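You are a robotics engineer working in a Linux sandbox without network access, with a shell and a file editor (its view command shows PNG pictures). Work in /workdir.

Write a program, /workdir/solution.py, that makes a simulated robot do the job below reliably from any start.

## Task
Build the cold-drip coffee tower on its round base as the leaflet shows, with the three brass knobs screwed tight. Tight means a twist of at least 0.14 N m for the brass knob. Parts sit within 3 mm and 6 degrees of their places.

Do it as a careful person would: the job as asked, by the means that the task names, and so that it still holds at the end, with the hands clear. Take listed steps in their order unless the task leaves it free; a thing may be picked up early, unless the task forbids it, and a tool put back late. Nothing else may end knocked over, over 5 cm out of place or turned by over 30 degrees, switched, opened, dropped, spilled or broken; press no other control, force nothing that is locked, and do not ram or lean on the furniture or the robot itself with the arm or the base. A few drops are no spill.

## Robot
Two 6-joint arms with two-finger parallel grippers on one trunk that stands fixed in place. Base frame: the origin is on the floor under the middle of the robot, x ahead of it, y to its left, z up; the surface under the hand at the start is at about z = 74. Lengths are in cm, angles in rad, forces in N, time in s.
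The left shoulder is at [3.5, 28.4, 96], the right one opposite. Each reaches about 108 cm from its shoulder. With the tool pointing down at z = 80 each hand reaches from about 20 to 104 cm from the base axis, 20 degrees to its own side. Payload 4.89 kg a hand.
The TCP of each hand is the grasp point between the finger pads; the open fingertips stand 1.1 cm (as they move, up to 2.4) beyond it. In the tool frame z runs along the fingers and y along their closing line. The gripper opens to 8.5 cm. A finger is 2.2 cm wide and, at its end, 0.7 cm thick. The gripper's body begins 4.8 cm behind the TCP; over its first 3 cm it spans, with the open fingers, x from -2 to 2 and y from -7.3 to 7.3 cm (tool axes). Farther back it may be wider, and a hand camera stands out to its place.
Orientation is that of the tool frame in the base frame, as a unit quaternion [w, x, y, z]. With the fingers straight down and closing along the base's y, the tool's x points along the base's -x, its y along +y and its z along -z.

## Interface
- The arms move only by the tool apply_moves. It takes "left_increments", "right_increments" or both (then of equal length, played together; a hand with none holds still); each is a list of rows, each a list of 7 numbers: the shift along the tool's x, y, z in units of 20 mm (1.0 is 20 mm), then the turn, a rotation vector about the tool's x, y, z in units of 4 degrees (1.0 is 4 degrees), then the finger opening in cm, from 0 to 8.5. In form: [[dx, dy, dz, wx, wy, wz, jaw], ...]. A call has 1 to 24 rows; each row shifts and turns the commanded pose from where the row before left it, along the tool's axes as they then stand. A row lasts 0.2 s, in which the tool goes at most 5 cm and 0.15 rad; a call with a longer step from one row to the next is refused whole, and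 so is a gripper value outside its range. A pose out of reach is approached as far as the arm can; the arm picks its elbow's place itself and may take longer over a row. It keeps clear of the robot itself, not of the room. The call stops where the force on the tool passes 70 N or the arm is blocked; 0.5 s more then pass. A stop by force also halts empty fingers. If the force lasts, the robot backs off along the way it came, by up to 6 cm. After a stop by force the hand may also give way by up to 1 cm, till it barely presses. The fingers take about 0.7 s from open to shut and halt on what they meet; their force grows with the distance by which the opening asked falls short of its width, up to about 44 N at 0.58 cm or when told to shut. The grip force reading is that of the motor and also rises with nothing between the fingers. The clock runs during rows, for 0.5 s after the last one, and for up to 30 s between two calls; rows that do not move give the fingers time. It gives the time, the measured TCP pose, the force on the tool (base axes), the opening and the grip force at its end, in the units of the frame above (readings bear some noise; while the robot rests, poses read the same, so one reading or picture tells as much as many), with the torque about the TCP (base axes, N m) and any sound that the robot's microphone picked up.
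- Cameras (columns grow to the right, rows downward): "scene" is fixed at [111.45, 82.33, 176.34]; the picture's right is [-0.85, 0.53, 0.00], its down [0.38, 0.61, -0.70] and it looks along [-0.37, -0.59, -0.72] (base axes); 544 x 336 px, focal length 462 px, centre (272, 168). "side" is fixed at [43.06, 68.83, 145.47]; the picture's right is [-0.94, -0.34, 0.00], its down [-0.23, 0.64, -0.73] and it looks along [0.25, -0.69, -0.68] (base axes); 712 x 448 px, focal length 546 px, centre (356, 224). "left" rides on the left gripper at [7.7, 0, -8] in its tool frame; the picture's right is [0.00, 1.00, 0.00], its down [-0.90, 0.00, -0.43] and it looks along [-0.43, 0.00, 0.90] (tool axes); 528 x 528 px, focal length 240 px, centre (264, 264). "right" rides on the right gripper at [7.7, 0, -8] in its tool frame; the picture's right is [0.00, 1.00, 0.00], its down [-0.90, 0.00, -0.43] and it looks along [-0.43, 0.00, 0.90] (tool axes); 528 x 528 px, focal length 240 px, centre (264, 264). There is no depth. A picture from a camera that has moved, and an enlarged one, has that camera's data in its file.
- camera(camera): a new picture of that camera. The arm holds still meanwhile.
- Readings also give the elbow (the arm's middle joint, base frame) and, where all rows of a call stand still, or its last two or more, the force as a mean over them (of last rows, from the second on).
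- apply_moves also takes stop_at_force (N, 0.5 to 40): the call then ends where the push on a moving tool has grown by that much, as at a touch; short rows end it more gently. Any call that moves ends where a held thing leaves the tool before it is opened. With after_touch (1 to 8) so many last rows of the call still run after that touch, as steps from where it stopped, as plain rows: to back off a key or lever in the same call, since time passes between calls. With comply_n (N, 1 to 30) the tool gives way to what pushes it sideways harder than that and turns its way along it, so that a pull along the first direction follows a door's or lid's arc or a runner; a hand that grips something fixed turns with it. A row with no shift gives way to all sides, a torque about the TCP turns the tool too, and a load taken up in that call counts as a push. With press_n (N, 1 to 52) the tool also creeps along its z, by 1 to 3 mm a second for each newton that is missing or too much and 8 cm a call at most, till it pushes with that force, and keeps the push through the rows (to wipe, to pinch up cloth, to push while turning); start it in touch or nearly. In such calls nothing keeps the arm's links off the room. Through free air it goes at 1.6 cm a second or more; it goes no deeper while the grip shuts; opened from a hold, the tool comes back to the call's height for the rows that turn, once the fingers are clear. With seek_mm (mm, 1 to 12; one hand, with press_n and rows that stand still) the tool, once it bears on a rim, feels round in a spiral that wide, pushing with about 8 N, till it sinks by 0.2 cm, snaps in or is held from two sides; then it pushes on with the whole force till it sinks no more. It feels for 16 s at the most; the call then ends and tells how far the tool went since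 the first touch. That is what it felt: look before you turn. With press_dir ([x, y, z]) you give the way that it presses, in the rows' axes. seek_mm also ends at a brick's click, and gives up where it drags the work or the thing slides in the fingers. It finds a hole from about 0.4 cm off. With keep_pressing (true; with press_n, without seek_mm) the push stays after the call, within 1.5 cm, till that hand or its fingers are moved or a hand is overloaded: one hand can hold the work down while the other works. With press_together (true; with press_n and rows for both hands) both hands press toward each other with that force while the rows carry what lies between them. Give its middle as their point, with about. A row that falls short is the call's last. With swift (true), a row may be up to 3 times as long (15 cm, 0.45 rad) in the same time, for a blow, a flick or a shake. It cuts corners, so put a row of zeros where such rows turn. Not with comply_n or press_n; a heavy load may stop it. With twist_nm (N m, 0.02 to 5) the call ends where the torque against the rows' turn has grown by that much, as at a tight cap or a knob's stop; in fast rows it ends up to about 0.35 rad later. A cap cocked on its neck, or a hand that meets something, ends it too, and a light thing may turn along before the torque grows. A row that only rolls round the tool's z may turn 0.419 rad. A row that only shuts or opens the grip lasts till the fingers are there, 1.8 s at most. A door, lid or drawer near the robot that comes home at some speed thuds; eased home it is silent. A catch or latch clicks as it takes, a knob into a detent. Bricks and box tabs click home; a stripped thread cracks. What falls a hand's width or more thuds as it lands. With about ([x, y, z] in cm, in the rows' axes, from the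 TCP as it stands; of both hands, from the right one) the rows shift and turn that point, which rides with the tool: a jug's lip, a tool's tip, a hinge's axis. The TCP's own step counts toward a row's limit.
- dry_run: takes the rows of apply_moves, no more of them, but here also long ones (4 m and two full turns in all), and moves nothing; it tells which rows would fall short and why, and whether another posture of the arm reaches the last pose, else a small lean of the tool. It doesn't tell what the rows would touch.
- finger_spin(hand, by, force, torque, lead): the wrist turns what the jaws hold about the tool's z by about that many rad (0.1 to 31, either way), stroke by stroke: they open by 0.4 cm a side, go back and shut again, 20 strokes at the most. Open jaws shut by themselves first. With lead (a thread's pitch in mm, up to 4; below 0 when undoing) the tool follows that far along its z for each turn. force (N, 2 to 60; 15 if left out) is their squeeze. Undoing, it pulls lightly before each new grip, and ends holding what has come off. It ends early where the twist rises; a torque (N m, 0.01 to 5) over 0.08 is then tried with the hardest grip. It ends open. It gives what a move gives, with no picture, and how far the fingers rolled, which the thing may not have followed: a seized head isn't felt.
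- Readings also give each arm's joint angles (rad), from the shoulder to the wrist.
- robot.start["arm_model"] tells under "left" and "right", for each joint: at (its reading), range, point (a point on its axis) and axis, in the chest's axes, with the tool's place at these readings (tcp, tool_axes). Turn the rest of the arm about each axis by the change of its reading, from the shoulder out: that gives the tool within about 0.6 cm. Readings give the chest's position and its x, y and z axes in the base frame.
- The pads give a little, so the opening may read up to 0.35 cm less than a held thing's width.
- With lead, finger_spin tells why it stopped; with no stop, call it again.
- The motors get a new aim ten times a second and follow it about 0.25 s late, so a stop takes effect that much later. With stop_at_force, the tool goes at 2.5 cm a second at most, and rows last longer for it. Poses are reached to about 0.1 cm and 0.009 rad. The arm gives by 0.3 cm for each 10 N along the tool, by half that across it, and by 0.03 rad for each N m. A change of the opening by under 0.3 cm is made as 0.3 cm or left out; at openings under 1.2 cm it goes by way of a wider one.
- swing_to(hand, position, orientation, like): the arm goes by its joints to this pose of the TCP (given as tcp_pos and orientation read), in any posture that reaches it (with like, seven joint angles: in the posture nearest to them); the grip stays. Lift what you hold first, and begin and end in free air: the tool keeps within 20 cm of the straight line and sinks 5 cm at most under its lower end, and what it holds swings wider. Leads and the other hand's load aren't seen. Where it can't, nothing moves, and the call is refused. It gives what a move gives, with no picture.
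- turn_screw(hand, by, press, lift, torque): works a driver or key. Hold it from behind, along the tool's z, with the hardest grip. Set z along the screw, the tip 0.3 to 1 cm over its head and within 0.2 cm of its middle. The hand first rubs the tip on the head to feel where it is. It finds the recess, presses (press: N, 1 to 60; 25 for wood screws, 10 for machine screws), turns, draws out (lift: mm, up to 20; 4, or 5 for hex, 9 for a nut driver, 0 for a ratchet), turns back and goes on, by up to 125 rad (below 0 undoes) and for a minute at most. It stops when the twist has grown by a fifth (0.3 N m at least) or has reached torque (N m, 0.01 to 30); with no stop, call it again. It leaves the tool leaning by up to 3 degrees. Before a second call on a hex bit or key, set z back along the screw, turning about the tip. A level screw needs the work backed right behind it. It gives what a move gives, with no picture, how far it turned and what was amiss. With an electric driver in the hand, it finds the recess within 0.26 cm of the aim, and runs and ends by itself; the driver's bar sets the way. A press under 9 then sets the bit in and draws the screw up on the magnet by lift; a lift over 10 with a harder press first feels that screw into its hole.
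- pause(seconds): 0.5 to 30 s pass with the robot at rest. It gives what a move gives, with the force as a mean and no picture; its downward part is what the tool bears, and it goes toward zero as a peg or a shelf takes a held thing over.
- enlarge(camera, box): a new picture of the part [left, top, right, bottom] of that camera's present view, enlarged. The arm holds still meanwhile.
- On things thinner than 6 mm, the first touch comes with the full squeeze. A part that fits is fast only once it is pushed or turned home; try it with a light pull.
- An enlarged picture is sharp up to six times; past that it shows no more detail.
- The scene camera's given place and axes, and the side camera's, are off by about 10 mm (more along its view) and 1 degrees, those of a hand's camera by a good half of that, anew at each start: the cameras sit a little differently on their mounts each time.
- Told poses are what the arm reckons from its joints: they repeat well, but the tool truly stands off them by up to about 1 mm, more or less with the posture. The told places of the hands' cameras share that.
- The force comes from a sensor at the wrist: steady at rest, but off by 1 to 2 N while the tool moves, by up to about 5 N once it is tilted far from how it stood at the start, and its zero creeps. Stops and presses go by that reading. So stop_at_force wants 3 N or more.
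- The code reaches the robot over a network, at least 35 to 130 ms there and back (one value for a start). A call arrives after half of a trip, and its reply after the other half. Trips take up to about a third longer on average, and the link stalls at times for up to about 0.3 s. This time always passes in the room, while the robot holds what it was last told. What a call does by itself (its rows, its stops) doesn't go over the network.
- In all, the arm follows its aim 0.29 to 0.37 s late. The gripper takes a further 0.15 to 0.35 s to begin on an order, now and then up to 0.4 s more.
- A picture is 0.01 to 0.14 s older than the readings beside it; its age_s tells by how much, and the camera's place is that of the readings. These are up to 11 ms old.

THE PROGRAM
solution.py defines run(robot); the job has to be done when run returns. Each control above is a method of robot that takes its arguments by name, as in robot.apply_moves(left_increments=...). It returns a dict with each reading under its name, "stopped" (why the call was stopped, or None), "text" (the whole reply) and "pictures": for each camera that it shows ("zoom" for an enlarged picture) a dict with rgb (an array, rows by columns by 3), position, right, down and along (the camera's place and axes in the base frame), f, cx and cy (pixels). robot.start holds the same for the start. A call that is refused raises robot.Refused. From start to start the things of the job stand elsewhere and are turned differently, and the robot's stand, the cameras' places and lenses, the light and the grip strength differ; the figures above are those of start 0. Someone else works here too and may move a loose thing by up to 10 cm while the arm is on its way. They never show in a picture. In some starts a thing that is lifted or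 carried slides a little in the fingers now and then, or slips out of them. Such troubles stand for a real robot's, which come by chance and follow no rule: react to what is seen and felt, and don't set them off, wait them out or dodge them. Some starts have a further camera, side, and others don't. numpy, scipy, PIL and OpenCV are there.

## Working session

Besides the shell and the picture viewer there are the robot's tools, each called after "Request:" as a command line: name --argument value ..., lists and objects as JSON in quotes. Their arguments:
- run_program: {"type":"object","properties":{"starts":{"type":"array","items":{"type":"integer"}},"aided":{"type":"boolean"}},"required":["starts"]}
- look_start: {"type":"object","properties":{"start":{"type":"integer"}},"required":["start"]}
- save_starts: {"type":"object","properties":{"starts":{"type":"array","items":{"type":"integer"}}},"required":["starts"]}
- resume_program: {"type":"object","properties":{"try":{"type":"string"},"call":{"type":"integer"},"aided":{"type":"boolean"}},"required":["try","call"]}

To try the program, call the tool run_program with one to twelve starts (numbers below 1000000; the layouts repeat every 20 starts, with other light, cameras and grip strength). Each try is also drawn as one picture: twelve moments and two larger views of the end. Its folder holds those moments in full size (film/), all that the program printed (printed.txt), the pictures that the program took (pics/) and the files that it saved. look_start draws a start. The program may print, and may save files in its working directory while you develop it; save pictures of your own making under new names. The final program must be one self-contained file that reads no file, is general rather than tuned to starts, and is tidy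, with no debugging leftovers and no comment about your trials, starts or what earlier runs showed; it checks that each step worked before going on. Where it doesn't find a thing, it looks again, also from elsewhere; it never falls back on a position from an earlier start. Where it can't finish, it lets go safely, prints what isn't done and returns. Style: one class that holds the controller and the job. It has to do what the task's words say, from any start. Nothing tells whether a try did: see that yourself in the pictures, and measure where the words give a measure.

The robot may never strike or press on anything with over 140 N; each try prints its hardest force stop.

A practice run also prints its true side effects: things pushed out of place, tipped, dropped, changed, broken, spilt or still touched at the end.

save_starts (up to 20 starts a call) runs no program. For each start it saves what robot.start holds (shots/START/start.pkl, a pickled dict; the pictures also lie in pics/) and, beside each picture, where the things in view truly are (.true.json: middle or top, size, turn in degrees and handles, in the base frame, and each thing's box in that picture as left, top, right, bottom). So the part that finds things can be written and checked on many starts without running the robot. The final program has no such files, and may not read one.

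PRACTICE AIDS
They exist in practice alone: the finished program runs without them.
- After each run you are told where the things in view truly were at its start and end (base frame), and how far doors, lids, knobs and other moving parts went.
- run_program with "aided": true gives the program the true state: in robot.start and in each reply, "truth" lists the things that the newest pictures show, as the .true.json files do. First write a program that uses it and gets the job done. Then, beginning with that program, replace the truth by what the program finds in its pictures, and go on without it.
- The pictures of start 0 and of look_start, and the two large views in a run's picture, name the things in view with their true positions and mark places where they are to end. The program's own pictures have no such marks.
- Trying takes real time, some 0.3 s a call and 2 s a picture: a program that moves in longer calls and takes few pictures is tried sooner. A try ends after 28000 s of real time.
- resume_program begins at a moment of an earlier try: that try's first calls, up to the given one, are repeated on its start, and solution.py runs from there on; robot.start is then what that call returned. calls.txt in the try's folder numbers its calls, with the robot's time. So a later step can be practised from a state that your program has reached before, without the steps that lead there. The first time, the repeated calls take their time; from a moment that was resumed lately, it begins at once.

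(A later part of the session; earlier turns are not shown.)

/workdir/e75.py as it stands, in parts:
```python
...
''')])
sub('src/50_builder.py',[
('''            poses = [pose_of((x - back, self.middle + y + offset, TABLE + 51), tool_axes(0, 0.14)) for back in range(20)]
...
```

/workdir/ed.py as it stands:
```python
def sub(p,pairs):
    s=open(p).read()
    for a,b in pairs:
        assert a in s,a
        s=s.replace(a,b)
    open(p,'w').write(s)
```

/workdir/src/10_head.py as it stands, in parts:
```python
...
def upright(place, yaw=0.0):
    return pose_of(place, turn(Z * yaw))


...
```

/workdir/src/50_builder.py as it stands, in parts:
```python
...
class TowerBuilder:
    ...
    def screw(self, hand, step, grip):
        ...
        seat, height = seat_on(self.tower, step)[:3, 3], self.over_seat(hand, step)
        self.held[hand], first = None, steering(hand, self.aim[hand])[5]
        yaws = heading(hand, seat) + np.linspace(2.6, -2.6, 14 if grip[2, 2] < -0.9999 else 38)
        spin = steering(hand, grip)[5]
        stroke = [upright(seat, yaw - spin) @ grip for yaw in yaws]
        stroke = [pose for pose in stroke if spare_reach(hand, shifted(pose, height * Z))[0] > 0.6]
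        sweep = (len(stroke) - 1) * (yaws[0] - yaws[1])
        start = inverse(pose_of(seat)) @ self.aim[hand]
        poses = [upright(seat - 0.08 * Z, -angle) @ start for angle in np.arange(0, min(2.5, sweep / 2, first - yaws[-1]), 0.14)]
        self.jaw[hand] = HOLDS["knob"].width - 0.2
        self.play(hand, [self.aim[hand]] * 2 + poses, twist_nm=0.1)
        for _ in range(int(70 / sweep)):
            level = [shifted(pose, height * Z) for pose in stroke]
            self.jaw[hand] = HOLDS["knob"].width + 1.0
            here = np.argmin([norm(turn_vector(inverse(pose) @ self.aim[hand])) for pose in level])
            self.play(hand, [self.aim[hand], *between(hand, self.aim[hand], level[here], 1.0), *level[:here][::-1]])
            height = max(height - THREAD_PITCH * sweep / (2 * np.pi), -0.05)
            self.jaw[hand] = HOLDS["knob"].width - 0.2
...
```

```bash
cd /workdir && python3 - <<'E'
from ed import sub
sub('src/50_builder.py',[("""        poses = [upright(seat - 0.08 * Z, -angle) @ start for angle in np.arange(0, min(2.5, sweep / 2, first - yaws[-1]), 0.14)]
""","""        angles = np.arange(0, min(2.5, sweep / 2, first - yaws[-1]), 0.14)
        poses = [upright(seat - 0.08 * Z, -angle) @ start for angle in angles]
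""")])
E
./build.sh dev.py; python3 -m pyflakes solution.py 2>&1 | head; cat dev.py; cat src/10_head.py src/20_shapes.py
```

```text
built
python3.13: No module named pyflakes


# ================= development only
import pickle, time, traceback, base64, zlib
np.set_printoptions(precision=2, suppress=True, linewidth=200)
LOG = []; STATES = {}
_print = print
LASTSAID = ['']
def print(*a):
    if str(a[0]).startswith(('Looking', 'Stopped', 'Not built', 'The tower')): LASTSAID[0] = a[0]
    with open('log.txt', 'a') as f: _print(*a, file=f)
class Spy:
    def __init__(s, robot):
        s.r, s.start, s.n, s.Refused = robot, robot.start, 0, robot.Refused
        if 'left_orientation' not in s.start: s.start = pickle.loads(zlib.decompress(base64.b64decode(STATE[1])))['reading']
    def __getattr__(s, name):
        def f(**kw):
            t0 = time.time(); r = getattr(s.r, name)(**kw); s.n += 1; r['real'] = time.time() - t0
            h = kw.get('hand') or ('left' if 'left_increments' in kw else 'right')
            LOG.append(('call', s.n, name, kw, {k: v for k, v in r.items() if k != 'pictures'}))
            extra = [l for l in r['text'].split('\n') if not any(l.startswith(p) for p in ('t:', 'left_', 'right_', 'chest', 'left joints', 'right joints'))]
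            if name not in ('enlarge', 'camera') and (r['stopped'] or extra or name != 'apply_moves' or 'press_n' in kw):
                print('   #%d %s %s z%.2f F%s gap%.2f %s %s' % (s.n, name[:6], {k: v for k, v in kw.items() if 'incr' not in k and k != 'press_dir'}, r[h + '_tcp_pos'][2], r[h + '_ft_force'], r[h + '_finger_gap'], (r['stopped'] or '')[:18], ' | '.join(e for e in extra if 'changed by as much' not in e)[:400]))
            return r
        return f
_fit = fit
def fit(views, form, pose, prior, *a, **k):
    out = _fit(views, form, pose, prior, *a, **k)
    if QUIET[0] == 0 and views:
        name = next((n for n in SHAPES if SHAPES[n] is form), '?')
        LOG.append(('fit', [dict((x, y) for x, y in vars(v).items() if x != 'image') for v in views], name, pose, out, prior, a, k.get('frame'), [(t.name, t.pose) for t in k.get('screens', ())]))
        d = out[0] @ inverse(pose)
        print('      fit %s %s q%.2f d%s r%s' % (name, [v.n for v in views], out[1], (out[0][:3, 3] - pose[:3, 3]) * 10, np.degrees(turn_vector(d)).round(1)))
    return out
_fs = fit_shelf
def fit_shelf(views, form, pose, screens):
    QUIET[0] += 1; out = _fs(views, form, pose, screens); QUIET[0] -= 1
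    fit(views, form, out[0], FIXED, (0.1,), screens=screens); return out
_fj = fit_jointly
def fit_jointly(own, side, unknowns, screens, *a):
    before = [u[0].pose for u in unknowns]; s0 = side.pose
    _fj(own, side, unknowns, screens, *a)
    for (p, prior, frame), b in zip(unknowns, before):
        LOG.append(('fit', [dict((x, y) for x, y in vars(v).items() if x != 'image') for v in (own, side)], p.name, b, (p.pose, p.trust), prior, a, frame, [(t.name, t.pose) for t in screens if t is not p]))
    p = unknowns[0][0]
    print('      joint %s [%d, %d] q%.2f d%s r%s' % (p.name, own.n, side.n, p.trust, (p.pose - before[0])[:3, 3] * 10, np.degrees(turn_vector(p.pose @ inverse(before[0]))).round(1)), ' '.join('%.2f' % u[0].trust for u in unknowns[1:]))
QUIET = [0]; INSP = [0]; CATCH = [0]
def hush(name):
    f = getattr(TowerBuilder, name)
    def g(self, *a, **k):
        QUIET[0] += 1
        try: return f(self, *a, **k)
        finally: QUIET[0] -= 1
    setattr(TowerBuilder, name, g)
for _n in ('find_base', 'identify', 'read_layout', 'measure', 'find_tower', 'look_near'): hush(_n)
def say(p): return '%s mid%s axis%s q%.2f' % (p.name, middle_of(p).round(1), p.pose[:3, 2].round(2), p.trust)
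class Dev(TowerBuilder):
    def look(self, *a, **k):
        v = TowerBuilder.look(self, *a, **k); v.n = self.robot.n
        LOG.append(('view', dict((x, y) for x, y in vars(v).items() if x != 'image')))
        return v
    def identify(self, views, grid):
        before = list(self.loose); d = TowerBuilder.identify(self, views, grid)
        print('identify', [v.n for v in views], ' '.join('%s%s%.2f' % (p.name[:5], p.pose[:2, 3].round(1), p.trust) for p in self.loose if not any(p is q for q in before)), 'MISSING', self.missing(), ' '.join('%s%s%.2f' % (p.name[:5], p.pose[:2, 3].round(), p.trust) for p in d[:3]))
        return d
    def views_of(self, *a):
        self.lastviews = TowerBuilder.views_of(self, *a); return self.lastviews
    def look_near(self, name, place, *a):
        t = time.process_time(); p = TowerBuilder.look_near(self, name, place, *a); vs = vars(self).pop('lastviews')
        LOG.append(('fit', [dict((x, y) for x, y in vars(v).items() if x != 'image') for v in vs], p.name, p.pose, (p.pose, p.trust), None, place, None, [(t.name, t.pose) for t in self.things()]))
        print('  NEAR', place.round(1), [v.n for v in vs], say(p), 'cpu %.0f' % (time.process_time() - t)); return p
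    def search(self, views):
        print('  SEARCH', [v.n for v in views], self.missing()); self.save(); TowerBuilder.search(self, views)
    def calibrate(self, hand, *a):
        b = TowerBuilder.calibrate(self, hand, *a); print('calib', hand, b.pose[:3, 3], '%.2f' % b.trust); return b
    def relocate(self, part):
        self.save(); print('  RELOCATE at', self.robot.n, say(part)); ok = TowerBuilder.relocate(self, part)
        if not ok: print('  NO WAY')
        return ok
    def plan_drag(self, part):
        p = TowerBuilder.plan_drag(self, part)
        if p: print('  DRAG', p.hand, '%.1f' % p.grade, np.degrees(steering(p.hand, p.tool)[3:]).round(), p.shift)
        return p
    def pick(self, p, *a):
        s = steering(p.hand, p.part.pose @ p.grip); e = steering(p.hand, p.goal @ p.grip)
        print('== %s #%d t%.0f cpu%.0f %s grade %.1f pick %s lean %s yaw %.0f goal %s axis %s lean %s yaw %.0f' % (p.part.name, self.robot.n, self.reading['t'], time.process_time(), p.hand, p.grade, s[:3].round(1), np.degrees(s[3:5]).round(), np.degrees(s[5]), p.goal[:3, 3].round(1), p.goal[:3, 2].round(1), np.degrees(e[3:5]).round(), np.degrees(e[5])))
        TowerBuilder.pick(self, p, *a)
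    def inspect(self):
        INSP[0] = 1
        try: TowerBuilder.inspect(self)
        finally: INSP[0] = 0
    def check(self, hand, part, step):
        CATCH[0] *= INSP[0]; TowerBuilder.check(self, hand, part, step); e = inverse(seat_on(self.tower, step)) @ part.pose
        print('   %s %s q%.2f mm%s lean %.1f' % ('inspect' if INSP[0] else 'CHECK', part.name, part.trust, e[:3, 3] * 10, np.degrees(lean_of(e))), '' if step.number in self.tower else 'REJECTED')
    def take_stock(self):
        self.save(); print('STOCK at', self.robot.n, LASTSAID[0])
        for c in ('scene',): self.robot.camera(camera=c)
        if any(w in LASTSAID[0] for w in HALT):
            for c in ('left', 'right'): self.robot.camera(camera=c)
            raise SystemError('halt ' + LASTSAID[0])
        TowerBuilder.take_stock(self)
    def measure(self, hand, step, widely):
        p = self.held[hand]; before = p.in_tool
        TowerBuilder.measure(self, hand, step, widely)
        d = p.in_tool @ inverse(before); c = (tip_length(self.gap(hand)) - HOLDS[p.name].depth) * Z
        shift, r = (carry(d, c) - c) * 10, np.degrees(turn_vector(d))
        print('    %s hand %s q%.2f mm%s r%s' % ('SLID' if norm(shift) > 2.5 or norm(r) > 2 else '    ', p.name, p.trust, shift.round(1), r.round(1)))
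    def find_tower(self):
        b = self.tower[0].pose; TowerBuilder.find_tower(self); print('tower moved', (self.tower[0].pose - b)[:3, 3])
    def save(self):
        STATES[self.robot.n] = pickle.dumps({k: slim(v) for k, v in vars(self).items() if k not in ('robot', 'lastviews', 'reading', 'find_base')} | {'reading': {k: v for k, v in self.reading.items() if k != 'pictures'}})
    def advance(self, step):
        self.save()
        if step.number > LAST or time.time() - T0 > LIMIT: raise SystemError('last')
        TowerBuilder.advance(self, step)
    def travel(self, hand, goal, *a):
        p = self.held[hand]; n = self.steps_left()[0].number if self.tower and self.steps_left() else 0
        if p and n in DROPS and STEPS[n].name == p.name: self.share = DROPS.pop(n)
        TowerBuilder.travel(self, hand, goal, *a)
    def play(self, hand, poses, **o):
        if 'share' in vars(self):
            share = vars(self).pop('share'); rows = rows_through([*poses, poses[-1]], 0.0); k = int(share * len(rows)); p = self.held[hand]
            rows += [[0] * 7 for _ in range(max(k + 8 - len(rows), 0))]
            for r in rows[k:k + 3]: r[6] = min(HOLDS[p.name].width + 0.6, 8.5)
            print('FORCED DROP', p.name, 'row', k, 'of', len(rows), poses[min(k, len(poses) - 1)][:3, 3].round())
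            for i in range(0, len(rows), 24): self.reading = self.robot.apply_moves(**{hand + '_increments': rows[i:i + 24]})
            self.aim[hand] = self.tool(hand); self.held[hand] = None
            raise RuntimeError(f"the {p.name} slipped out of the fingers")
        return TowerBuilder.play(self, hand, poses, **o)
    def feel_down(self, hand, *a):
        ok = TowerBuilder.feel_down(self, hand, *a); step = self.steps_left()[0]
        if self.held[hand] and self.held[hand].name == step.name and self.over_tower((self.tool(hand) @ self.held[hand].in_tool)[:3, 3]):
            h = self.over_seat(hand, step); print('      over seat %.2f' % h, 'CAUGHT ' + step.name if not ok and h > step.home else '')
            CATCH[0] += not ok and h > step.home
            if CATCH[0] > 16: raise SystemError('too many catches')
        return ok
    def set_jaw(self, hand, o):
        TowerBuilder.set_jaw(self, hand, o)
        if o == 0: print('      gap %.2f F%s' % (self.gap(hand), self.reading[hand + '_ft_force']))
    def let_go(self, hand, part):
        if self.held[hand] and part.name == self.steps_left()[0].name: print('      release over seat %.2f' % self.over_seat(hand, self.steps_left()[0]))
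        TowerBuilder.let_go(self, hand, part)
def slim(v):
    if isinstance(v, dict): return {k: slim(x) for k, x in v.items()}
    if isinstance(v, np.ndarray) and v.size > 9999: return v.astype(bool)
    if isinstance(v, list): return [slim(x) for x in v]
    if isinstance(v, Record) and hasattr(v, 'form'): return Record(**{**vars(v), 'form': None})
    return v
HALT = (); STATE = None; LAST = 99; DROPS = {}; T0 = time.time(); LIMIT = 5400
def RESUME(b): pass
def SETUP(b): pass
def revive(b):
    if isinstance(b.tower, list):
        b.tower = dict(enumerate(b.tower)); vars(b).pop('lost', None); b.failed_grips = []; b.wary = False; old = True
    else: old = False
    b.clutter = None if b.clutter is None else b.clutter.astype(np.float32)
    for p in b.things() + [p for p in b.held.values() if p]: p.form = SHAPES[p.name]
    for part in b.loose if old else (): b.clutter[norm((b.whole_table() - middle_of(part))[..., :2]) < spread_of(part) + 1] = bool(part.form.sockets)
MANY = {}
def run(robot):
    global STATE, LAST
    if MANY: *STATE, LAST = MANY[min(MANY, key=lambda k: norm(np.subtract(k, [*robot.start['left_tcp_pos'], *robot.start['right_tcp_pos']])))]
    b = Dev(Spy(robot)); t = time.time()
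    try:
        SETUP(b)
        if STATE:
            n, blob = STATE; b.robot.n = n
            vars(b).update(pickle.loads(zlib.decompress(base64.b64decode(blob)))); revive(b)
            b.find_base = lambda: None
            RESUME(b)
        b.run()
    except SystemError as e: print('ended:', e); _print('ended:', e)
    except Exception: print(traceback.format_exc()); _print(traceback.format_exc()[-150:])
    print('calls', b.robot.n, 'real %.0f s' % (time.time() - t), 'cpu %.0f' % time.process_time())
    pickle.dump((LOG, STATES), open('log.pkl', 'wb'))
"""Builds the cold-drip coffee tower in the order of its leaflet.

Lengths are in cm and angles in rad. A pose is a 4 x 4 matrix. A part's own frame has its
origin in the middle of its underside and its z along its axis.
"""
from functools import cache
from itertools import chain, islice, product, zip_longest
from types import SimpleNamespace as Record

import cv2
import numpy as np
from scipy.spatial.distance import cdist
from scipy.spatial.transform import Rotation

X, Y, Z = np.eye(3)
HANDS = ("left", "right")
OTHER = {"left": "right", "right": "left"}


def without(things, *parts):
    return [thing for thing in things if not any(thing is part for part in parts)]


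# ---------------------------------------------------------------- poses

def turn(vector):
    return Rotation.from_rotvec(vector).as_matrix()


def turn_vector(matrix):
    return Rotation.from_matrix(matrix[:3, :3]).as_rotvec()


def pose_of(place=(0, 0, 0), axes=np.eye(3)):
    pose = np.eye(4)
    pose[:3, :3], pose[:3, 3] = axes, place
    return pose


def upright(place, yaw=0.0):
    return pose_of(place, turn(Z * yaw))


def shifted(pose, shift):
    return pose_of(pose[:3, 3] + shift, pose[:3, :3])


def inverse(pose):
    return pose_of(-pose[:3, 3] @ pose[:3, :3], pose[:3, :3].T)


def carry(pose, points):
    return np.asarray(points, float) @ pose[:3, :3].T + pose[:3, 3]


def norm(vectors):
    return np.linalg.norm(vectors, axis=-1)


def unit(vectors):
    return vectors / np.maximum(norm(vectors), 1e-9)[..., None]


def wrap(angle, period=2 * np.pi):
    return (angle + period / 2) % period - period / 2


def bearing(vector):
    return np.arctan2(vector[1], vector[0])


def radial(angles):
    angles = np.asarray(angles, float)
    return np.stack([np.cos(angles), np.sin(angles), 0 * angles], -1)


def ball_round(middle, radius):
    return middle + radius * np.vstack([np.eye(3), -np.eye(3)])


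def yaw_of(pose):
    return bearing(pose[:3, 0])


def lean_of(pose):
    return np.arccos(np.clip(pose[2, 2], -1, 1))


def through(points, places, weights=None):
    """The upright pose that takes points as near as can be to places."""
    points, places = np.asarray(points, float), np.asarray(places, float)
    start, end = np.average(points, 0, weights), np.average(places, 0, weights)
    spokes = ((places - end) @ (1, 1j, 0)) * ((points - start) @ (1, -1j, 0))
    return upright(end, np.angle(np.average(spokes, 0, weights))) @ pose_of(-start)

# ---------------------------------------------------------------- the parts

SOCKET_RADIUS = 6.2     # of the circle on which the square sockets lie
SOCKET_HALF = 0.64
EDGE_STEP = 0.2         # between the points that sample an edge


def circle_edge(radius, z):
    angles = np.linspace(0, 2 * np.pi, int(np.clip(2 * np.pi * radius / EDGE_STEP, 16, 120)), False)
    return np.hstack([radius * radial(angles) + z * Z, radial(angles + np.pi / 2)])


def straight_edge(start, end):
    count = int(np.clip(norm(end - start) / EDGE_STEP, 3, 30))
    points = start + np.linspace(0, 1, count + 2)[1:-1, None] * (end - start)
    return np.hstack([points, np.tile(unit(end - start), (count, 1))])


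def square_corners(half, middle, yaw=0.0):
    return middle + half * np.sqrt(2) * radial(yaw + np.pi / 4 + np.arange(4) * np.pi / 2)


def square_edge(half, middle, yaw=0.0):
    corners = square_corners(half, middle, yaw)
    return np.vstack([straight_edge(corners[i - 1], corners[i]) for i in range(4)])


def socket_angles(count):
    return np.arange(count) * 2 * np.pi / count


def shape(rounds=(), squares=(), bores=(), cones=(), sockets=0, dome=0.0, glass=False, tint=(0, 0, 0)):
    """A part made of round and square pieces and bores, each (radius or half width, from z, to z).

    A cone also has its radius at the top. tint is how the part differs from the table in brightness,
    redness and yellowness. The result has the part's edges, and points all over it as its body.
    """
    flanks = [(*piece, piece[0]) for piece in rounds] + list(cones)
    height = max(piece[2] for piece in (*flanks, *squares))
    circles = {circle for low, bottom, top, high in flanks for circle in ((low, bottom), (high, top))}
    edges = [circle_edge(*circle) for circle in sorted(circles)] + [circle_edge(r, top) for r, _, top in bores]
    for half, bottom, top in squares:
        edges += [square_edge(half, bottom * Z), square_edge(half, top * Z)]
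        edges += [straight_edge(c + bottom * Z, c + top * Z) for c in square_corners(half, 0 * Z)]
    edges += [square_edge(SOCKET_HALF, SOCKET_RADIUS * radial(a) + height * Z, a) for a in socket_angles(sockets)]
    radius = max([piece[0] for piece in rounds] + [piece[0] * np.sqrt(2) for piece in squares])
    edges = np.vstack(edges)
    rings = [r * radial(socket_angles(12)) + z * Z for r, bottom, top in rounds for z in np.arange(bottom, top, 1.5)]
    body = np.vstack([edges[::4, :3], *rings, np.linspace(0, height + dome, 12)[:, None] * Z])
    return Record(rounds=rounds, squares=squares, bores=bores, flanks=flanks, sockets=sockets, dome=dome,
                  glass=glass, edges=edges, body=body, height=height + dome, radius=radius, tint=np.array(tint))


WOOD, GLASS, BRASS = (-0.6, 0.45, 0.05), (-0.05, -0.17, -0.2), (-0.3, 0.06, 0.55)
SHAPES = {
    "base": shape([(8.8, 0, 2.4)], bores=[(2.97, 2.0, 2.4)], sockets=3, tint=WOOD),
    "coaster": shape([(2.91, 0, 1.2)], tint=(0.0, 0.1, 0.08)),
    "carafe": shape([(2.89, 0, 7.3)], bores=[(2.58, 0.4, 7.3)], glass=True, tint=GLASS),
    "funnel": shape([(2.5, 0, 0.8), (2.86, 0.8, 1.85)], tint=(-0.8, -0.25, -0.5)),
    "long post": shape(squares=[(0.6, 0, 1.1), (0.97, 1.1, 13.62), (0.6, 13.62, 14.6)], tint=WOOD),
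    "middle shelf": shape([(7.97, 0, 1.38)], bores=[(2.37, 0, 1.38)], sockets=6, tint=WOOD),
    "brew cylinder": shape([(2.29, 0, 8.5), (2.9, 3.55, 4.1)], bores=[(1.99, 0.4, 8.5)], glass=True, tint=GLASS),
    "basket": shape([(1.9, 0.2, 5.6), (2.5, 5.6, 6.7)], bores=[(1.85, 5.4, 6.7)], tint=(0.2, -0.28, -0.55)),
    "shower disk": shape([(1.74, 0, 0.75), (2.5, 0.75, 1.58)], tint=(0.5, -0.2, -0.38)),
    "short post": shape([(0.3, 11.6, 13.05)], [(0.6, 0, 1.1), (0.97, 1.1, 10.6), (0.6, 10.6, 11.55)], tint=WOOD),
    "top shelf": shape([(7.97, 0, 1.38)], bores=[(2.37, 0, 1.38)], sockets=3, tint=WOOD),
    "knob": shape([(1.03, 0, 1.28), (0.31, 0, 0.5)], dome=1.03, tint=BRASS),
    "flask": shape([(2.29, 0, 2.15), (2.89, 2.15, 10.0)], bores=[(2.57, 2.4, 10.0), (0.44, 0.4, 3.97)],
                   cones=[(0.89, 0.4, 3.92, 0.89)], glass=True, tint=GLASS),
    "valve stem": shape([(0.39, 0.6, 10.8), (0.59, 10.8, 12.7)], cones=[(0.1, 0, 0.6, 0.39), (0.59, 12.7, 13.2, 0.42)],
                        tint=BRASS),
    "flask lid": shape([(2.49, 0, 0.8), (2.87, 0.8, 1.85)], bores=[(0.69, 0, 1.85)], tint=WOOD),
    "rack": shape(squares=[(5.55, 0, 3.0)]),
}
RACK = [(name, (u, v, 1.9)) for name, v in (("long post", -3), ("short post", 3)) for u in (-6, 0, 6)]
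RACK.append(("valve stem", (10.2, 0, 0.7)))
EITHER_WAY_UP = ("coaster", "long post", "middle shelf", "top shelf")


def part_at(name, pose, trust=1.0):
    return Record(name=name, form=SHAPES[name], pose=pose, trust=trust)


def middle_of(part):
    return carry(part.pose, part.form.height / 2 * Z)


def body_of(part):
    return carry(part.pose, part.form.body)


def spread_of(part):
    """How far a part extends from its middle, seen from above."""
    return norm((body_of(part) - middle_of(part))[:, :2]).max()


def gap_between(part, other):
    return cdist(body_of(part), body_of(other)).min()


def surest(sightings):
    return max(sightings, key=lambda part: part.trust)


def end_for_end(part):
    """The pose of a part turned over about the middle of its longest piece."""
    _, bottom, top = max((*part.form.rounds, *part.form.squares), key=lambda piece: piece[2] - piece[1])
    return part.pose @ pose_of((bottom + top) * Z, turn(np.pi * X))


def resting(form, axes, place):
    """The pose in which a part with these axes has its middle over a place and its lowest point level with it."""
    return pose_of(place - np.append(form.height / 2 * axes[:2, 2], (form.body @ axes[2]).min()), axes)


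def depth_in(form, points):
    """How deep points, in the part's frame, lie inside it; negative outside."""
    z, round_r, square_r = points[..., 2], norm(points[..., :2]), np.abs(points[..., :2]).max(-1)
    depth = np.full(z.shape, -np.inf)
    for pieces, r in ((form.rounds, round_r), (form.squares, square_r)):
        for size, bottom, top in pieces:
            depth = np.maximum(depth, np.minimum(size - r, np.minimum(z - bottom, top - z)))
    if form.dome:
        depth = np.maximum(depth, form.dome - norm(points - (form.height - form.dome) * Z))
    for size, bottom, _ in form.bores:
        depth = np.minimum(depth, np.maximum(round_r - size, bottom - z if bottom else -np.inf))
    return depth


def outline(form, eye):
    """The edges (points and directions) that an eye sees of a part, all in the part's frame."""
    edges = [form.edges]
    for low, bottom, top, high in form.flanks:
        if norm(eye[:2]) > 1.1 * low:
            for side in radial(bearing(eye) + np.array([-1, 1]) * np.arccos(low / norm(eye[:2]))):
                edges.append(straight_edge(low * side + bottom * Z, high * side + top * Z))
    if form.dome:
        middle = (form.height - form.dome) * Z
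        sight = unit(eye - middle)
        across = unit(np.cross(Z, sight))
        axes = np.array([across, np.cross(sight, across), sight])
        arc = circle_edge(form.dome, 0)
        arc = arc[arc[:, 1] > 0]
        edges.append(np.hstack([arc[:, :3] @ axes + middle, arc[:, 3:] @ axes]))
    edges = np.vstack(edges)
    if not form.glass:
        edges = edges[depth_in(form, sight_lines(edges[:, :3], eye)).max(1) < 0.01]
    return edges[:, :3], edges[:, 3:]


def sight_lines(points, eye):
    distances = np.concatenate([np.geomspace(0.06, 3, 16), np.arange(3.8, 24, 0.8)])
    return points[:, None] + np.minimum(distances, norm(eye - points)[:, None])[..., None] * unit(eye - points)[:, None]
```

```bash
cd /workdir && sed -n 1,440p src/50_builder.py
```

```text
# ---------------------------------------------------------------- the job

SURE = 0.3                                      # the trust from which a sighting counts
LIKELY, CERTAIN = 0.38, 0.55                    # the trusts from which a search counts a sighting, and ends
MARGIN = 2.5                                    # kept from everything on the way
SURVEYS = ((57, 0), (64, -8), (48, 6))          # x and y of the rows of views over the table
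STANDING = (0.4, 0.4, 0.01, 1e-4, 1e-4, 0.05)   # priors for fit
LEANING = (0.4, 0.4, 0.1, 0.02, 0.02, 0.05)
IN_TOWER = (0.3, 0.3, 0.1, 1e-4, 1e-4, 0.02)
LOOSE = (0.3, 0.3, 0.3, 0.04, 0.04, 0.04)
FIXED = (1e-4,) * 6
AROUND = [0 * Z, 0 * Z, *(radius * radial(angle + 9 * radius)   # where a part that catches is tried
                          for radius, count in ((0.07, 6), (0.14, 8), (0.22, 10)) for angle in socket_angles(count))]
WATCH_YAW = {"left": -1.3, "right": 1.3}
THREAD_PITCH = 0.1
ATTEMPTS = 10                                   # at each step
TIGHT = 0.2                                     # N m, for the knobs


def pose_in(picture):
    axes = np.array([picture["right"], picture["down"], picture["along"]]).T
    return pose_of(picture["position"], Rotation.from_matrix(axes).as_matrix())


def viewpoint(hand, target, yaw, elevation, distance):
    """The tool pose from which a hand's camera faces a target; lower, if the arm cannot reach that."""
    for elevation in np.arange(elevation, 0, -0.05):
        axes = tool_axes(yaw, np.pi / 2 - CAMERA_PITCH - elevation)
        eye = target - distance * (np.cos(elevation) * radial(yaw) - np.sin(elevation) * Z)
        pose = pose_of(eye - axes @ CAMERA_PLACE, axes)
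        if spare_reach(hand, pose)[0] > 1.5:
            break
    return pose


def standing(part):
    """A part of the tower with its prior and that prior's frame, for a joint fit."""
    return part, LOOSE if part.name == "valve stem" else IN_TOWER, part.pose


def is_cocked(part):
    return lean_of(part.pose) > (0.035 if part.form.sockets else 0.07)


def has_fallen(part):
    return lean_of(part.pose) > 0.3 and not part.form.sockets


class TowerBuilder:
    """Finds the parts with the hand cameras and sets them one by one: one hand works, the other watches.

    A step that goes wrong raises RuntimeError; the builder then takes stock and goes on from what it finds.
    """

    def __init__(self, robot):
        self.robot, self.reading = robot, robot.start
        self.aim = {hand: self.tool(hand) for hand in HANDS}
        self.jaw = dict.fromkeys(HANDS, WIDE_OPEN)
        self.held = dict.fromkeys(HANDS)
        self.mount = dict.fromkeys(HANDS, np.eye(4))
        self.table_tint, self.clutter = {}, None
        self.middle = np.mean([self.aim[hand][1, 3] for hand in HANDS])
        self.tower = {}                         # the parts that are in place, by step number
        self.loose, self.rack, self.failed_grips = [], [], []
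        self.wary = False                       # whether the arms go slowly and stop at a touch

    def built(self, *others):
        return [*self.tower.values(), *others]

    def things(self):
        return self.built(*self.loose, *self.rack)

    def steps_left(self):
        return [step for step in STEPS[1:] if step.number not in self.tower]

    def over_tower(self, place):
        return norm((place - self.tower[0].pose[:3, 3])[:2]) < SHAPES["base"].radius

    # ------------------------------------------------------------ moving

    def tool(self, hand):
        w, *vector = self.reading[hand + "_orientation"]
        return pose_of(self.reading[hand + "_tcp_pos"], Rotation.from_quat([*vector, w]).as_matrix())

    def gap(self, hand):
        return min(self.reading[hand + "_finger_gap"], WIDE_OPEN)

    def balls(self, hand):
        return arm_balls(hand, self.tool(hand), self.gap(hand))

    def play(self, hand, poses, **options):
        """Takes a hand through poses, the first of which is its present aim; tells whether nothing stopped it."""
        rows = rows_through([*poses, poses[-1]], self.jaw[hand])
        for first in range(0, len(rows), 24):
            self.reading = self.robot.apply_moves(**{hand + "_increments": rows[first:first + 24]}, **options)
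            if self.reading["stopped"]:
                break
        self.aim[hand] = self.tool(hand) if self.reading["stopped"] or "press_n" in options else poses[-1]
        part = self.held[hand]
        if part and (self.gap(hand) < HOLDS[part.name].width - 0.6 or "left the tool" in self.reading["text"]):
            self.held[hand] = None
            raise RuntimeError(f"the {part.name} slipped out of the fingers")
        return not self.reading["stopped"]

    def move(self, hand, *goals):
        """Moves a hand through free air on straight legs."""
        poses = [self.aim[hand]]
        for goal in goals:
            poses += between(hand, poses[-1], goal, 4.5, eased=True)[1:]
        if not self.play(hand, poses, **({"stop_at_force": 15.0} if self.wary else {})):
            self.wary = True
            raise RuntimeError(f"the {hand} arm was stopped on its way")
        miss = inverse(self.tool(hand)) @ self.aim[hand]
        if norm(miss[:3, 3]) > 0.15 or norm(turn_vector(miss)) > 0.012:
            self.aim[hand] = self.tool(hand)

    def rise(self, hand, height):
        """Lifts a hand with what it holds, or off what it has let go, no further than its arm reaches."""
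        while height > 0.5 and spare_reach(hand, shifted(self.aim[hand], height * Z))[0] < 0.2:
            height -= 0.5
        self.move(hand, shifted(self.aim[hand], height * Z) if self.held[hand] else drawn_back(self.aim[hand], height))

    def feel(self, hand, goal, step, force):
        """Takes a hand to a pose, or till it touches something; tells whether it went all the way."""
        return self.play(hand, between(hand, self.aim[hand], goal, step), stop_at_force=force)

    def feel_down(self, hand, depth, step, force):
        return self.feel(hand, shifted(self.aim[hand], -depth * Z), step, force)

    def press(self, hand, force, poses=None):
        """Presses down with a hand, where it is or on its way through poses."""
        down = (-Z @ self.aim[hand][:3, :3]).tolist()
        self.play(hand, poses or [self.aim[hand]] * 5, press_n=force, press_dir=down)

    def steer(self, hand, goal):
        """Brings the held part to a pose, and makes up for what the arm then misses it by."""
        in_tool = self.held[hand].in_tool
        self.move(hand, goal @ inverse(in_tool))
        for _ in range(3):
            miss = (goal - self.tool(hand) @ in_tool)[:3, 3]
            if norm(miss[:2]) > 0.035:
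                self.play(hand, [self.aim[hand], shifted(self.aim[hand], 0.8 * miss)])

    def set_jaw(self, hand, gap):
        self.jaw[hand] = float(min(gap, WIDE_OPEN))
        self.play(hand, [self.aim[hand]])

    def travel(self, hand, goal, jaw=None):
        """Takes a hand to a pose, and its fingers to an opening: on the way, unless they start in a tight spot."""
        jaw = self.jaw[hand] if jaw is None else jaw
        if self.room(hand, self.aim[hand], jaw)[0] > 0.8:
            self.jaw[hand] = jaw
        self.move(hand, *self.way_to(hand, goal))
        if self.jaw[hand] != jaw:
            self.set_jaw(hand, jaw)

    def room(self, hand, poses, gap):
        """How far an arm and what it holds would be from everything else, for each of poses."""
        part = self.held[hand]
        load = carry(part.in_tool, part.form.edges[::9, :3]) if part else ()
        return clearance(*arm_balls(hand, poses, gap, load), self.things(), self.balls(OTHER[hand]))

    def way_through(self, hand, stops):
        """A way with whether it can be gone at all, and by how much it keeps clearer of everything than it should."""
        poses = np.array([p for leg in zip([self.aim[hand], *stops], stops) for p in between(hand, *leg, 2.0)])
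        gaps, reach = self.room(hand, poses, max(self.gap(hand), self.jaw[hand])), spare_reach(hand, poses)
        wanted = np.min([gaps[i] - 0.1 + 0.25 * norm(poses[:, :3, 3] - poses[i, :3, 3]) for i in (0, -1)], 0)
        slack = min((gaps - np.minimum(wanted, MARGIN)).min(), 3 * (reach.min() - min(1.0, reach[0], reach[-1])))
        return Record(stops=stops, slack=slack, passable=gaps.min() > min(0.2, wanted.min() - 0.2) and slack > -3)

    def way_to(self, hand, goal):
        """The stops on the lowest way to a pose that keeps well clear of everything."""
        ways = []
        for vias in detours(hand, (self.aim[hand], goal)):
            ways.append(self.way_through(hand, [*vias, goal]))
            if ways[-1].slack >= 0:
                break
        best = max(ways, key=lambda way: (way.passable, way.slack))
        if not best.passable:
            raise RuntimeError(f"there is no clear way for the {hand} hand")
        return best.stops

    def bring_near(self, hand):
        """Carries the held part low to the side of the tower, so that it goes up far from the table's edge."""
        for stops in low_ways(hand, self.aim[hand], self.tower[0].pose[:3, 3]):
            shaft = [shifted(stops[-1], height * Z) for height in range(0, 30, 2)]
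            roomy = self.room(hand, shaft, self.gap(hand)).min() > MARGIN and spare_reach(hand, stops[-1])[0] > 2
            if roomy and self.way_through(hand, stops).slack >= 0:
                self.move(hand, *stops)
                return

    def rest(self, hands=HANDS):
        """Takes empty hands well away from the tower, each to its own side."""
        for hand in hands:
            if not self.held[hand]:
                self.travel(hand, pose_of((55, self.middle + 36 * SIDE[hand], TABLE + 42), DOWN))

    def watch_pose(self, hand, height):
        target = np.array([*self.tower[0].pose[:2, 3], height])
        above = max(14.0, TABLE + 29 - height)
        return viewpoint(hand, target, WATCH_YAW[hand], np.arctan2(above, 33), np.hypot(above, 33))

    def watch(self, hand, height):
        """Puts a hand out of the way, at its own side, where its camera faces the tower at a height."""
        pose = self.watch_pose(hand, height)
        if norm(pose[:3, 3] - self.aim[hand][:3, 3]) > 3:
            self.travel(hand, pose, WIDE_OPEN)

    # ------------------------------------------------------------ looking

    def look(self, hand, points=None, box=(0, 0, PICTURE_SIZE, PICTURE_SIZE)):
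        """A view from a hand's camera, enlarged to take in points or a box of its picture."""
        if points is not None:
            eye = Record(pose=self.tool(hand) @ CAMERA @ self.mount[hand], f=FOCAL_LENGTH, middle=PICTURE_SIZE / 2)
            pixels = np.clip(project(eye, points), 0, PICTURE_SIZE)
            size = int(np.clip(np.ptp(pixels, axis=0).max(), PICTURE_SIZE / 6, PICTURE_SIZE))
            corner = np.clip((pixels.min(0) + pixels.max(0) - size) // 2, 0, PICTURE_SIZE - size)
            box = (*corner, *(corner + size))
        picture = self.robot.enlarge(camera=hand, box=[int(edge) for edge in box])["pictures"]["zoom"]
        return Record(hand=hand, image=colour_planes(picture["rgb"]), told=pose_in(picture),
                      pose=pose_in(picture) @ self.mount[hand], f=picture["f"],
                      middle=np.array([picture["cx"], picture["cy"]]), tool=self.tool(hand), gap=self.gap(hand),
                      other_arm=self.balls(OTHER[hand]), table=self.table_tint.get(hand))

    def look_at(self, hand, parts, border):
        points = np.vstack([carry(part.pose, part.form.edges[:, :3]) for part in parts])
        return self.look(hand, np.vstack([points + nudge for nudge in ball_round(0, border)]))

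    def survey(self, x, y):
        """Views of the whole table from high above, in a row across it."""
        def station(hand, offset):
            place = np.array([x, self.middle + y + offset, TABLE + 51])
            poses = [pose_of(place - back * X, tool_axes(0, 0.14)) for back in range(20)]
            return next((pose for pose in poses if spare_reach(hand, pose)[0] > 1.5), poses[-1])

        views = []
        self.travel("left", station("left", 38), WIDE_OPEN)
        for hand, offsets in (("right", (-12, -30, -48)), ("left", (38, 22, 6))):
            for offset in offsets:
                self.travel(hand, station(hand, offset), WIDE_OPEN)
                views.append(self.look(hand, box=(110, 0, 418, 308)))
            tint = self.table_tint.setdefault(hand, table_tint(views[-3:]))
            for view in views[-3:]:
                view.table = tint
        return views

    def whole_table(self):
        return level_grid((70, self.middle - 5), (38, 72))

    def find_base(self):
        """Finds the base and calibrates both hand cameras on it; returns the views of the table."""
        for x, y in SURVEYS:
            views, grid = self.survey(x, y), self.whole_table()
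            rough = {hand: sightings_of([view for view in views if view.hand == hand], "base", grid, TABLE, 3)
                     for hand in HANDS}
            if all(found and found[0][0] > SURE for found in rough.values()):
                bases = [self.calibrate(hand, rough[hand][0][1], views) for hand in HANDS]
                if all(base.trust > 0.6 for base in bases) and norm(bases[0].pose[:3, 3] - bases[1].pose[:3, 3]) < 0.6:
                    self.tower = {0: bases[1]}
                    self.clutter = clutter_map(views, self.whole_table())
                    return views
        raise RuntimeError("the base was not found")

    def calibrate(self, hand, rough, survey):
        top = np.array([*rough[:2, 3], TABLE + SHAPES["base"].height])
        views = showing([view for view in survey if view.hand == hand], SHAPES["base"], rough)
        for yaw, elevation, distance in ((-1.3, 1.12, 32), (0, 0.8, 36), (0, 1.33, 32), (1.3, 1.12, 32)):
            self.travel(hand, viewpoint(hand, top, heading(hand, top) + yaw * SIDE[hand], elevation, distance))
            views.append(self.look(hand, top + 10.5 * radial(socket_angles(12))))
        self.middle = top[1]
        self.rest([hand])
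        self.mount[hand], pose, quality = fit_mount(views, rough)
        for view in survey:
            view.pose = view.told @ self.mount[view.hand]
        return part_at("base", upright([*pose[:2, 3], TABLE], yaw_of(pose)), quality)

    def missing(self):
        """The parts of the steps to come whose places are not known."""
        names = [step.name for step in self.steps_left()]
        for part in self.loose:
            names.remove(part.name)
        return names

    def is_free(self, part):
        rim = carry(part.pose, (part.form.radius - 0.6) * radial(socket_angles(12)) + part.form.height / 2 * Z)
        return all(norm(rim[:, :2] - thing.pose[:2, 3]).min() > thing.form.radius / (1.42 if thing.form.squares else 1)
                   for thing in self.things())

    def identify(self, views, grid):
        """Notes the missing parts that views show standing in a grid; returns the doubtful ones, the best first."""
        doubtful, found = [], [part_at(name, pose, trust) for name in set(self.missing()) if not in_rack(name)
                               for trust, pose in sightings_of(views, name, grid, TABLE, 3 if "shelf" in name else 6)]
        for part in sorted(found, key=lambda part: -part.trust):
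            if part.name in self.missing() and self.is_free(part):
                (self.loose if part.trust > SURE else doubtful).append(part)
        return doubtful

    def read_layout(self, views):
        """Notes the rack and the parts as they were laid out, with a closer look at the doubtful ones."""
        grid = self.whole_table()
        if not self.rack:
            blocks, parts = rack_parts(views, grid)
            if parts[0].trust > LIKELY:
                self.rack, self.loose = blocks, self.loose + parts
        for part in self.identify(views, grid):
            if part.trust > SURE / 3 and part.name in self.missing() and self.is_free(part):
                place = part.pose[:3, 3]
                self.identify(self.views_of(place, 6 + part.form.height / 2), level_grid(place[:2], (9, 9)))
        for part in self.loose:
            self.clutter[norm((grid - middle_of(part))[..., :2]) < spread_of(part) + 1] = bool(part.form.sockets)

    def views_of(self, place, radius):
        """Views of a place from three sides, with as little as can be in their way."""
        hand, target, views = "left" if place[1] > self.middle else "right", place + 2 * Z, []
        self.watch(OTHER[hand], TABLE + 20)
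        facing = heading(hand, target) + 0.8 * np.clip((place[1] - self.middle) / 55, -1, 1) ** 3
        probes = target + 0.4 * radius * radial(socket_angles(8))

        def merit(pose):
            lines = sight_lines(probes, carry(pose, CAMERA_PLACE))
            depths = [depth_in(thing.form, carry(inverse(thing.pose), lines)) for thing in self.things()]
            return min(self.room(hand, pose, WIDE_OPEN)[0], MARGIN) - np.mean(np.max(depths, (0, 2)) > 0)

        for side in (-1.1, 0.0, 1.1):
            poses = [viewpoint(hand, target, facing + side + aside, elevation, distance)
                     for distance, elevation, aside in product((38, 46, 54), (1.0, 1.25, 0.6), (0.0, -0.35, 0.35))]
            self.travel(hand, max(poses, key=merit), WIDE_OPEN)
            views.append(self.look(hand, ball_round(target, radius)))
        return views

    def look_near(self, name, place, offsets=(0 * Z,)):
        """The best sighting of a part, in any pose, near a place or near offsets from it."""
        views = self.views_of(place, 6 + max(SHAPES[name].height / 2, SHAPES[name].radius, *map(norm, offsets)))
        return surest(stray_near(views, name, place + offset, self.things()) for offset in offsets)

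    def find_again(self, part):
        """Sees how a loose part lies that has just been moved."""
        self.loose = without(self.loose, part)
        part = self.look_near(part.name, np.append(middle_of(part)[:2], body_of(part)[:, 2].min()))
        if part.trust < LIKELY:
            raise RuntimeError(f"the {part.name} did not stay where it was put")
        self.loose.append(part)

    def sightings(self, name, views):
        """Sightings of a part, one look after another: where views of the table suggest, then on the shelves."""
        for place in leads(views, SHAPES[name], self.whole_table(), self.clutter, self.things(), 3):
            yield self.look_near(name, place)
        for shelf in [thing for thing in (*self.built()[::-1], *self.loose) if thing.form.sockets]:
            yield self.look_near(name, carry(shelf.pose, shelf.form.height * Z), square_corners(4.0, 0 * Z))

    def search(self, views):
        """Notes the missing parts wherever and however they lie, starting from views of the table."""
        for name in self.missing():
            best = part_at(name, None, 0.0)
            for part in self.sightings(name, views):
                best = surest((best, part))
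                if best.trust > CERTAIN - 0.13 * best.form.glass:
                    break
            if best.trust > LIKELY:
                self.loose.append(best)

    def uncover(self):
        """Moves a propped-up shelf aside, if a low part is missing that may be under it; tells whether it did."""
        shelves = [part for part in self.loose if part.form.sockets and part.pose[2, 3] > TABLE + 0.4]
        low = any(SHAPES[name].height < 2.5 and not SHAPES[name].sockets for name in self.missing())
        return low and any(self.relocate(shelf) for shelf in shelves)

    def find_parts(self, views, find):
        """Looks till all parts of the steps to come are found: from several places, and under the shelves."""
        for attempt, station in enumerate((*SURVEYS, SURVEYS[0])):
            if self.missing() and (attempt < len(SURVEYS) or self.uncover()):
                find(views or self.survey(*station))
                views = None
                if attempt == 1:
                    self.uncover()

    def refit(self, hand, part):
        """Takes a close look at a loose part; tells whether it is still there."""
        views, others = [self.look_at(hand, [part], 1.5)], without(self.things(), part)
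        if part.form.sockets:
            pose, part.trust = fit_shelf(views, part.form, part.pose, others)
        else:
            level = abs(body_of(part)[:, 2].min() - TABLE) < 0.1 or part.form.squares and not has_fallen(part)
            pose, part.trust = fit(views, part.form, part.pose, STANDING if level else LEANING, screens=others)
        if part.trust > SURE:
            part.pose = pose
        return part.trust > SURE

    def find_tower(self):
        """Makes sure of where the base stands; if it has moved, finds it again with all that is on it."""
        base, views = self.tower[0], []
        for hand in (hand for hand in HANDS if not self.held[hand]):
            self.watch(hand, TABLE + 12)
            views.append(self.look(hand, ball_round(base.pose[:3, 3], 18)))
            pose, trust = fit(views[-1:], base.form, base.pose, STANDING, screens=without(self.things(), base))
            if trust > 0.55 and norm((pose - base.pose)[:3, 3]) < 0.5:
                return
        for trust, pose in sightings_of(views, "base", level_grid(base.pose[:2, 3], (12, 12)), TABLE, 2)[:1]:
            moves = [upright([*pose[:2, 3], TABLE], yaw) @ inverse(base.pose) for yaw in socket_angles(180)]
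            move = max(moves, key=lambda move: sum(edge_equations(view, part.form, move @ part.pose, 0.2)[3].sum()
                                                   for part in self.built() if symmetry(part.form) for view in views))
            for part in self.built() if trust > SURE else ():
                part.pose = move @ part.pose

    def sight(self, hand, part, step):
        """Views of a part and its supports from both hands, made to agree on the supports."""
        supports = named(self.built(), step.support, step.guide)
        views = [self.look_at(h, [part, *supports], 1.2) for h in (hand, OTHER[hand])]
        fit_jointly(*views, [standing(support) for support in supports], self.built(part))
        if np.mean([support.trust for support in supports]) < SURE:
            raise RuntimeError(f"the {step.support} is not where it stood")
        return views, supports

    def measure(self, hand, step, widely):
        """Finds how the held part sits in the fingers, and where its supports stand."""
        part, tool, tower = self.held[hand], self.tool(hand), self.built()
        part.pose = tool @ part.in_tool
        views, supports = self.sight(hand, part, step)
        pads = tool @ pose_of((tip_length(self.gap(hand)) - HOLDS[part.name].depth) * Z)
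        prior = (0.3, 0.06, 0.3, 0.02, 0.03, 0.03) if part.form.sockets else (0.3, 0.06, 0.3, 0.005, 0.03, 0.005)
        if widely:
            clear = [view for view in views if len(seen_edges(view, part.form, part.pose, tower)[0]) > 15]
            poses = [fit(clear, part.form, pose, prior, (0.25, 0.15, 0.1), pads, tower)[0]
                     for pose in (part.pose, *slid_poses(clear, part, pads, tower, 3))]
            merits = [np.prod([fit([view], part.form, pose, FIXED, (0.1,), pads, tower)[1] for view in clear])
                      for pose in poses]
            part.pose = poses[np.argmax(merits) if max(merits) > 1.1 * merits[0] else 0]
            if part.form.sockets:
                part.pose = fit_shelf(views, part.form, part.pose, tower)[0]
        fit_jointly(*views, [(part, prior, pads), *map(standing, supports)], [*tower, part], (0.2, 0.15, 0.1, 0.1))
        part.in_tool = inverse(tool) @ part.pose
        if part.trust < SURE:
            raise RuntimeError(f"the {part.name} has slid too far in the fingers")

    def check(self, hand, part, step):
        """Looks at a part that stands in the tower, and notes it as built in, as loose, or as missing."""
        views, supports = self.sight(hand, part, step)
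        if part.form.sockets:
```

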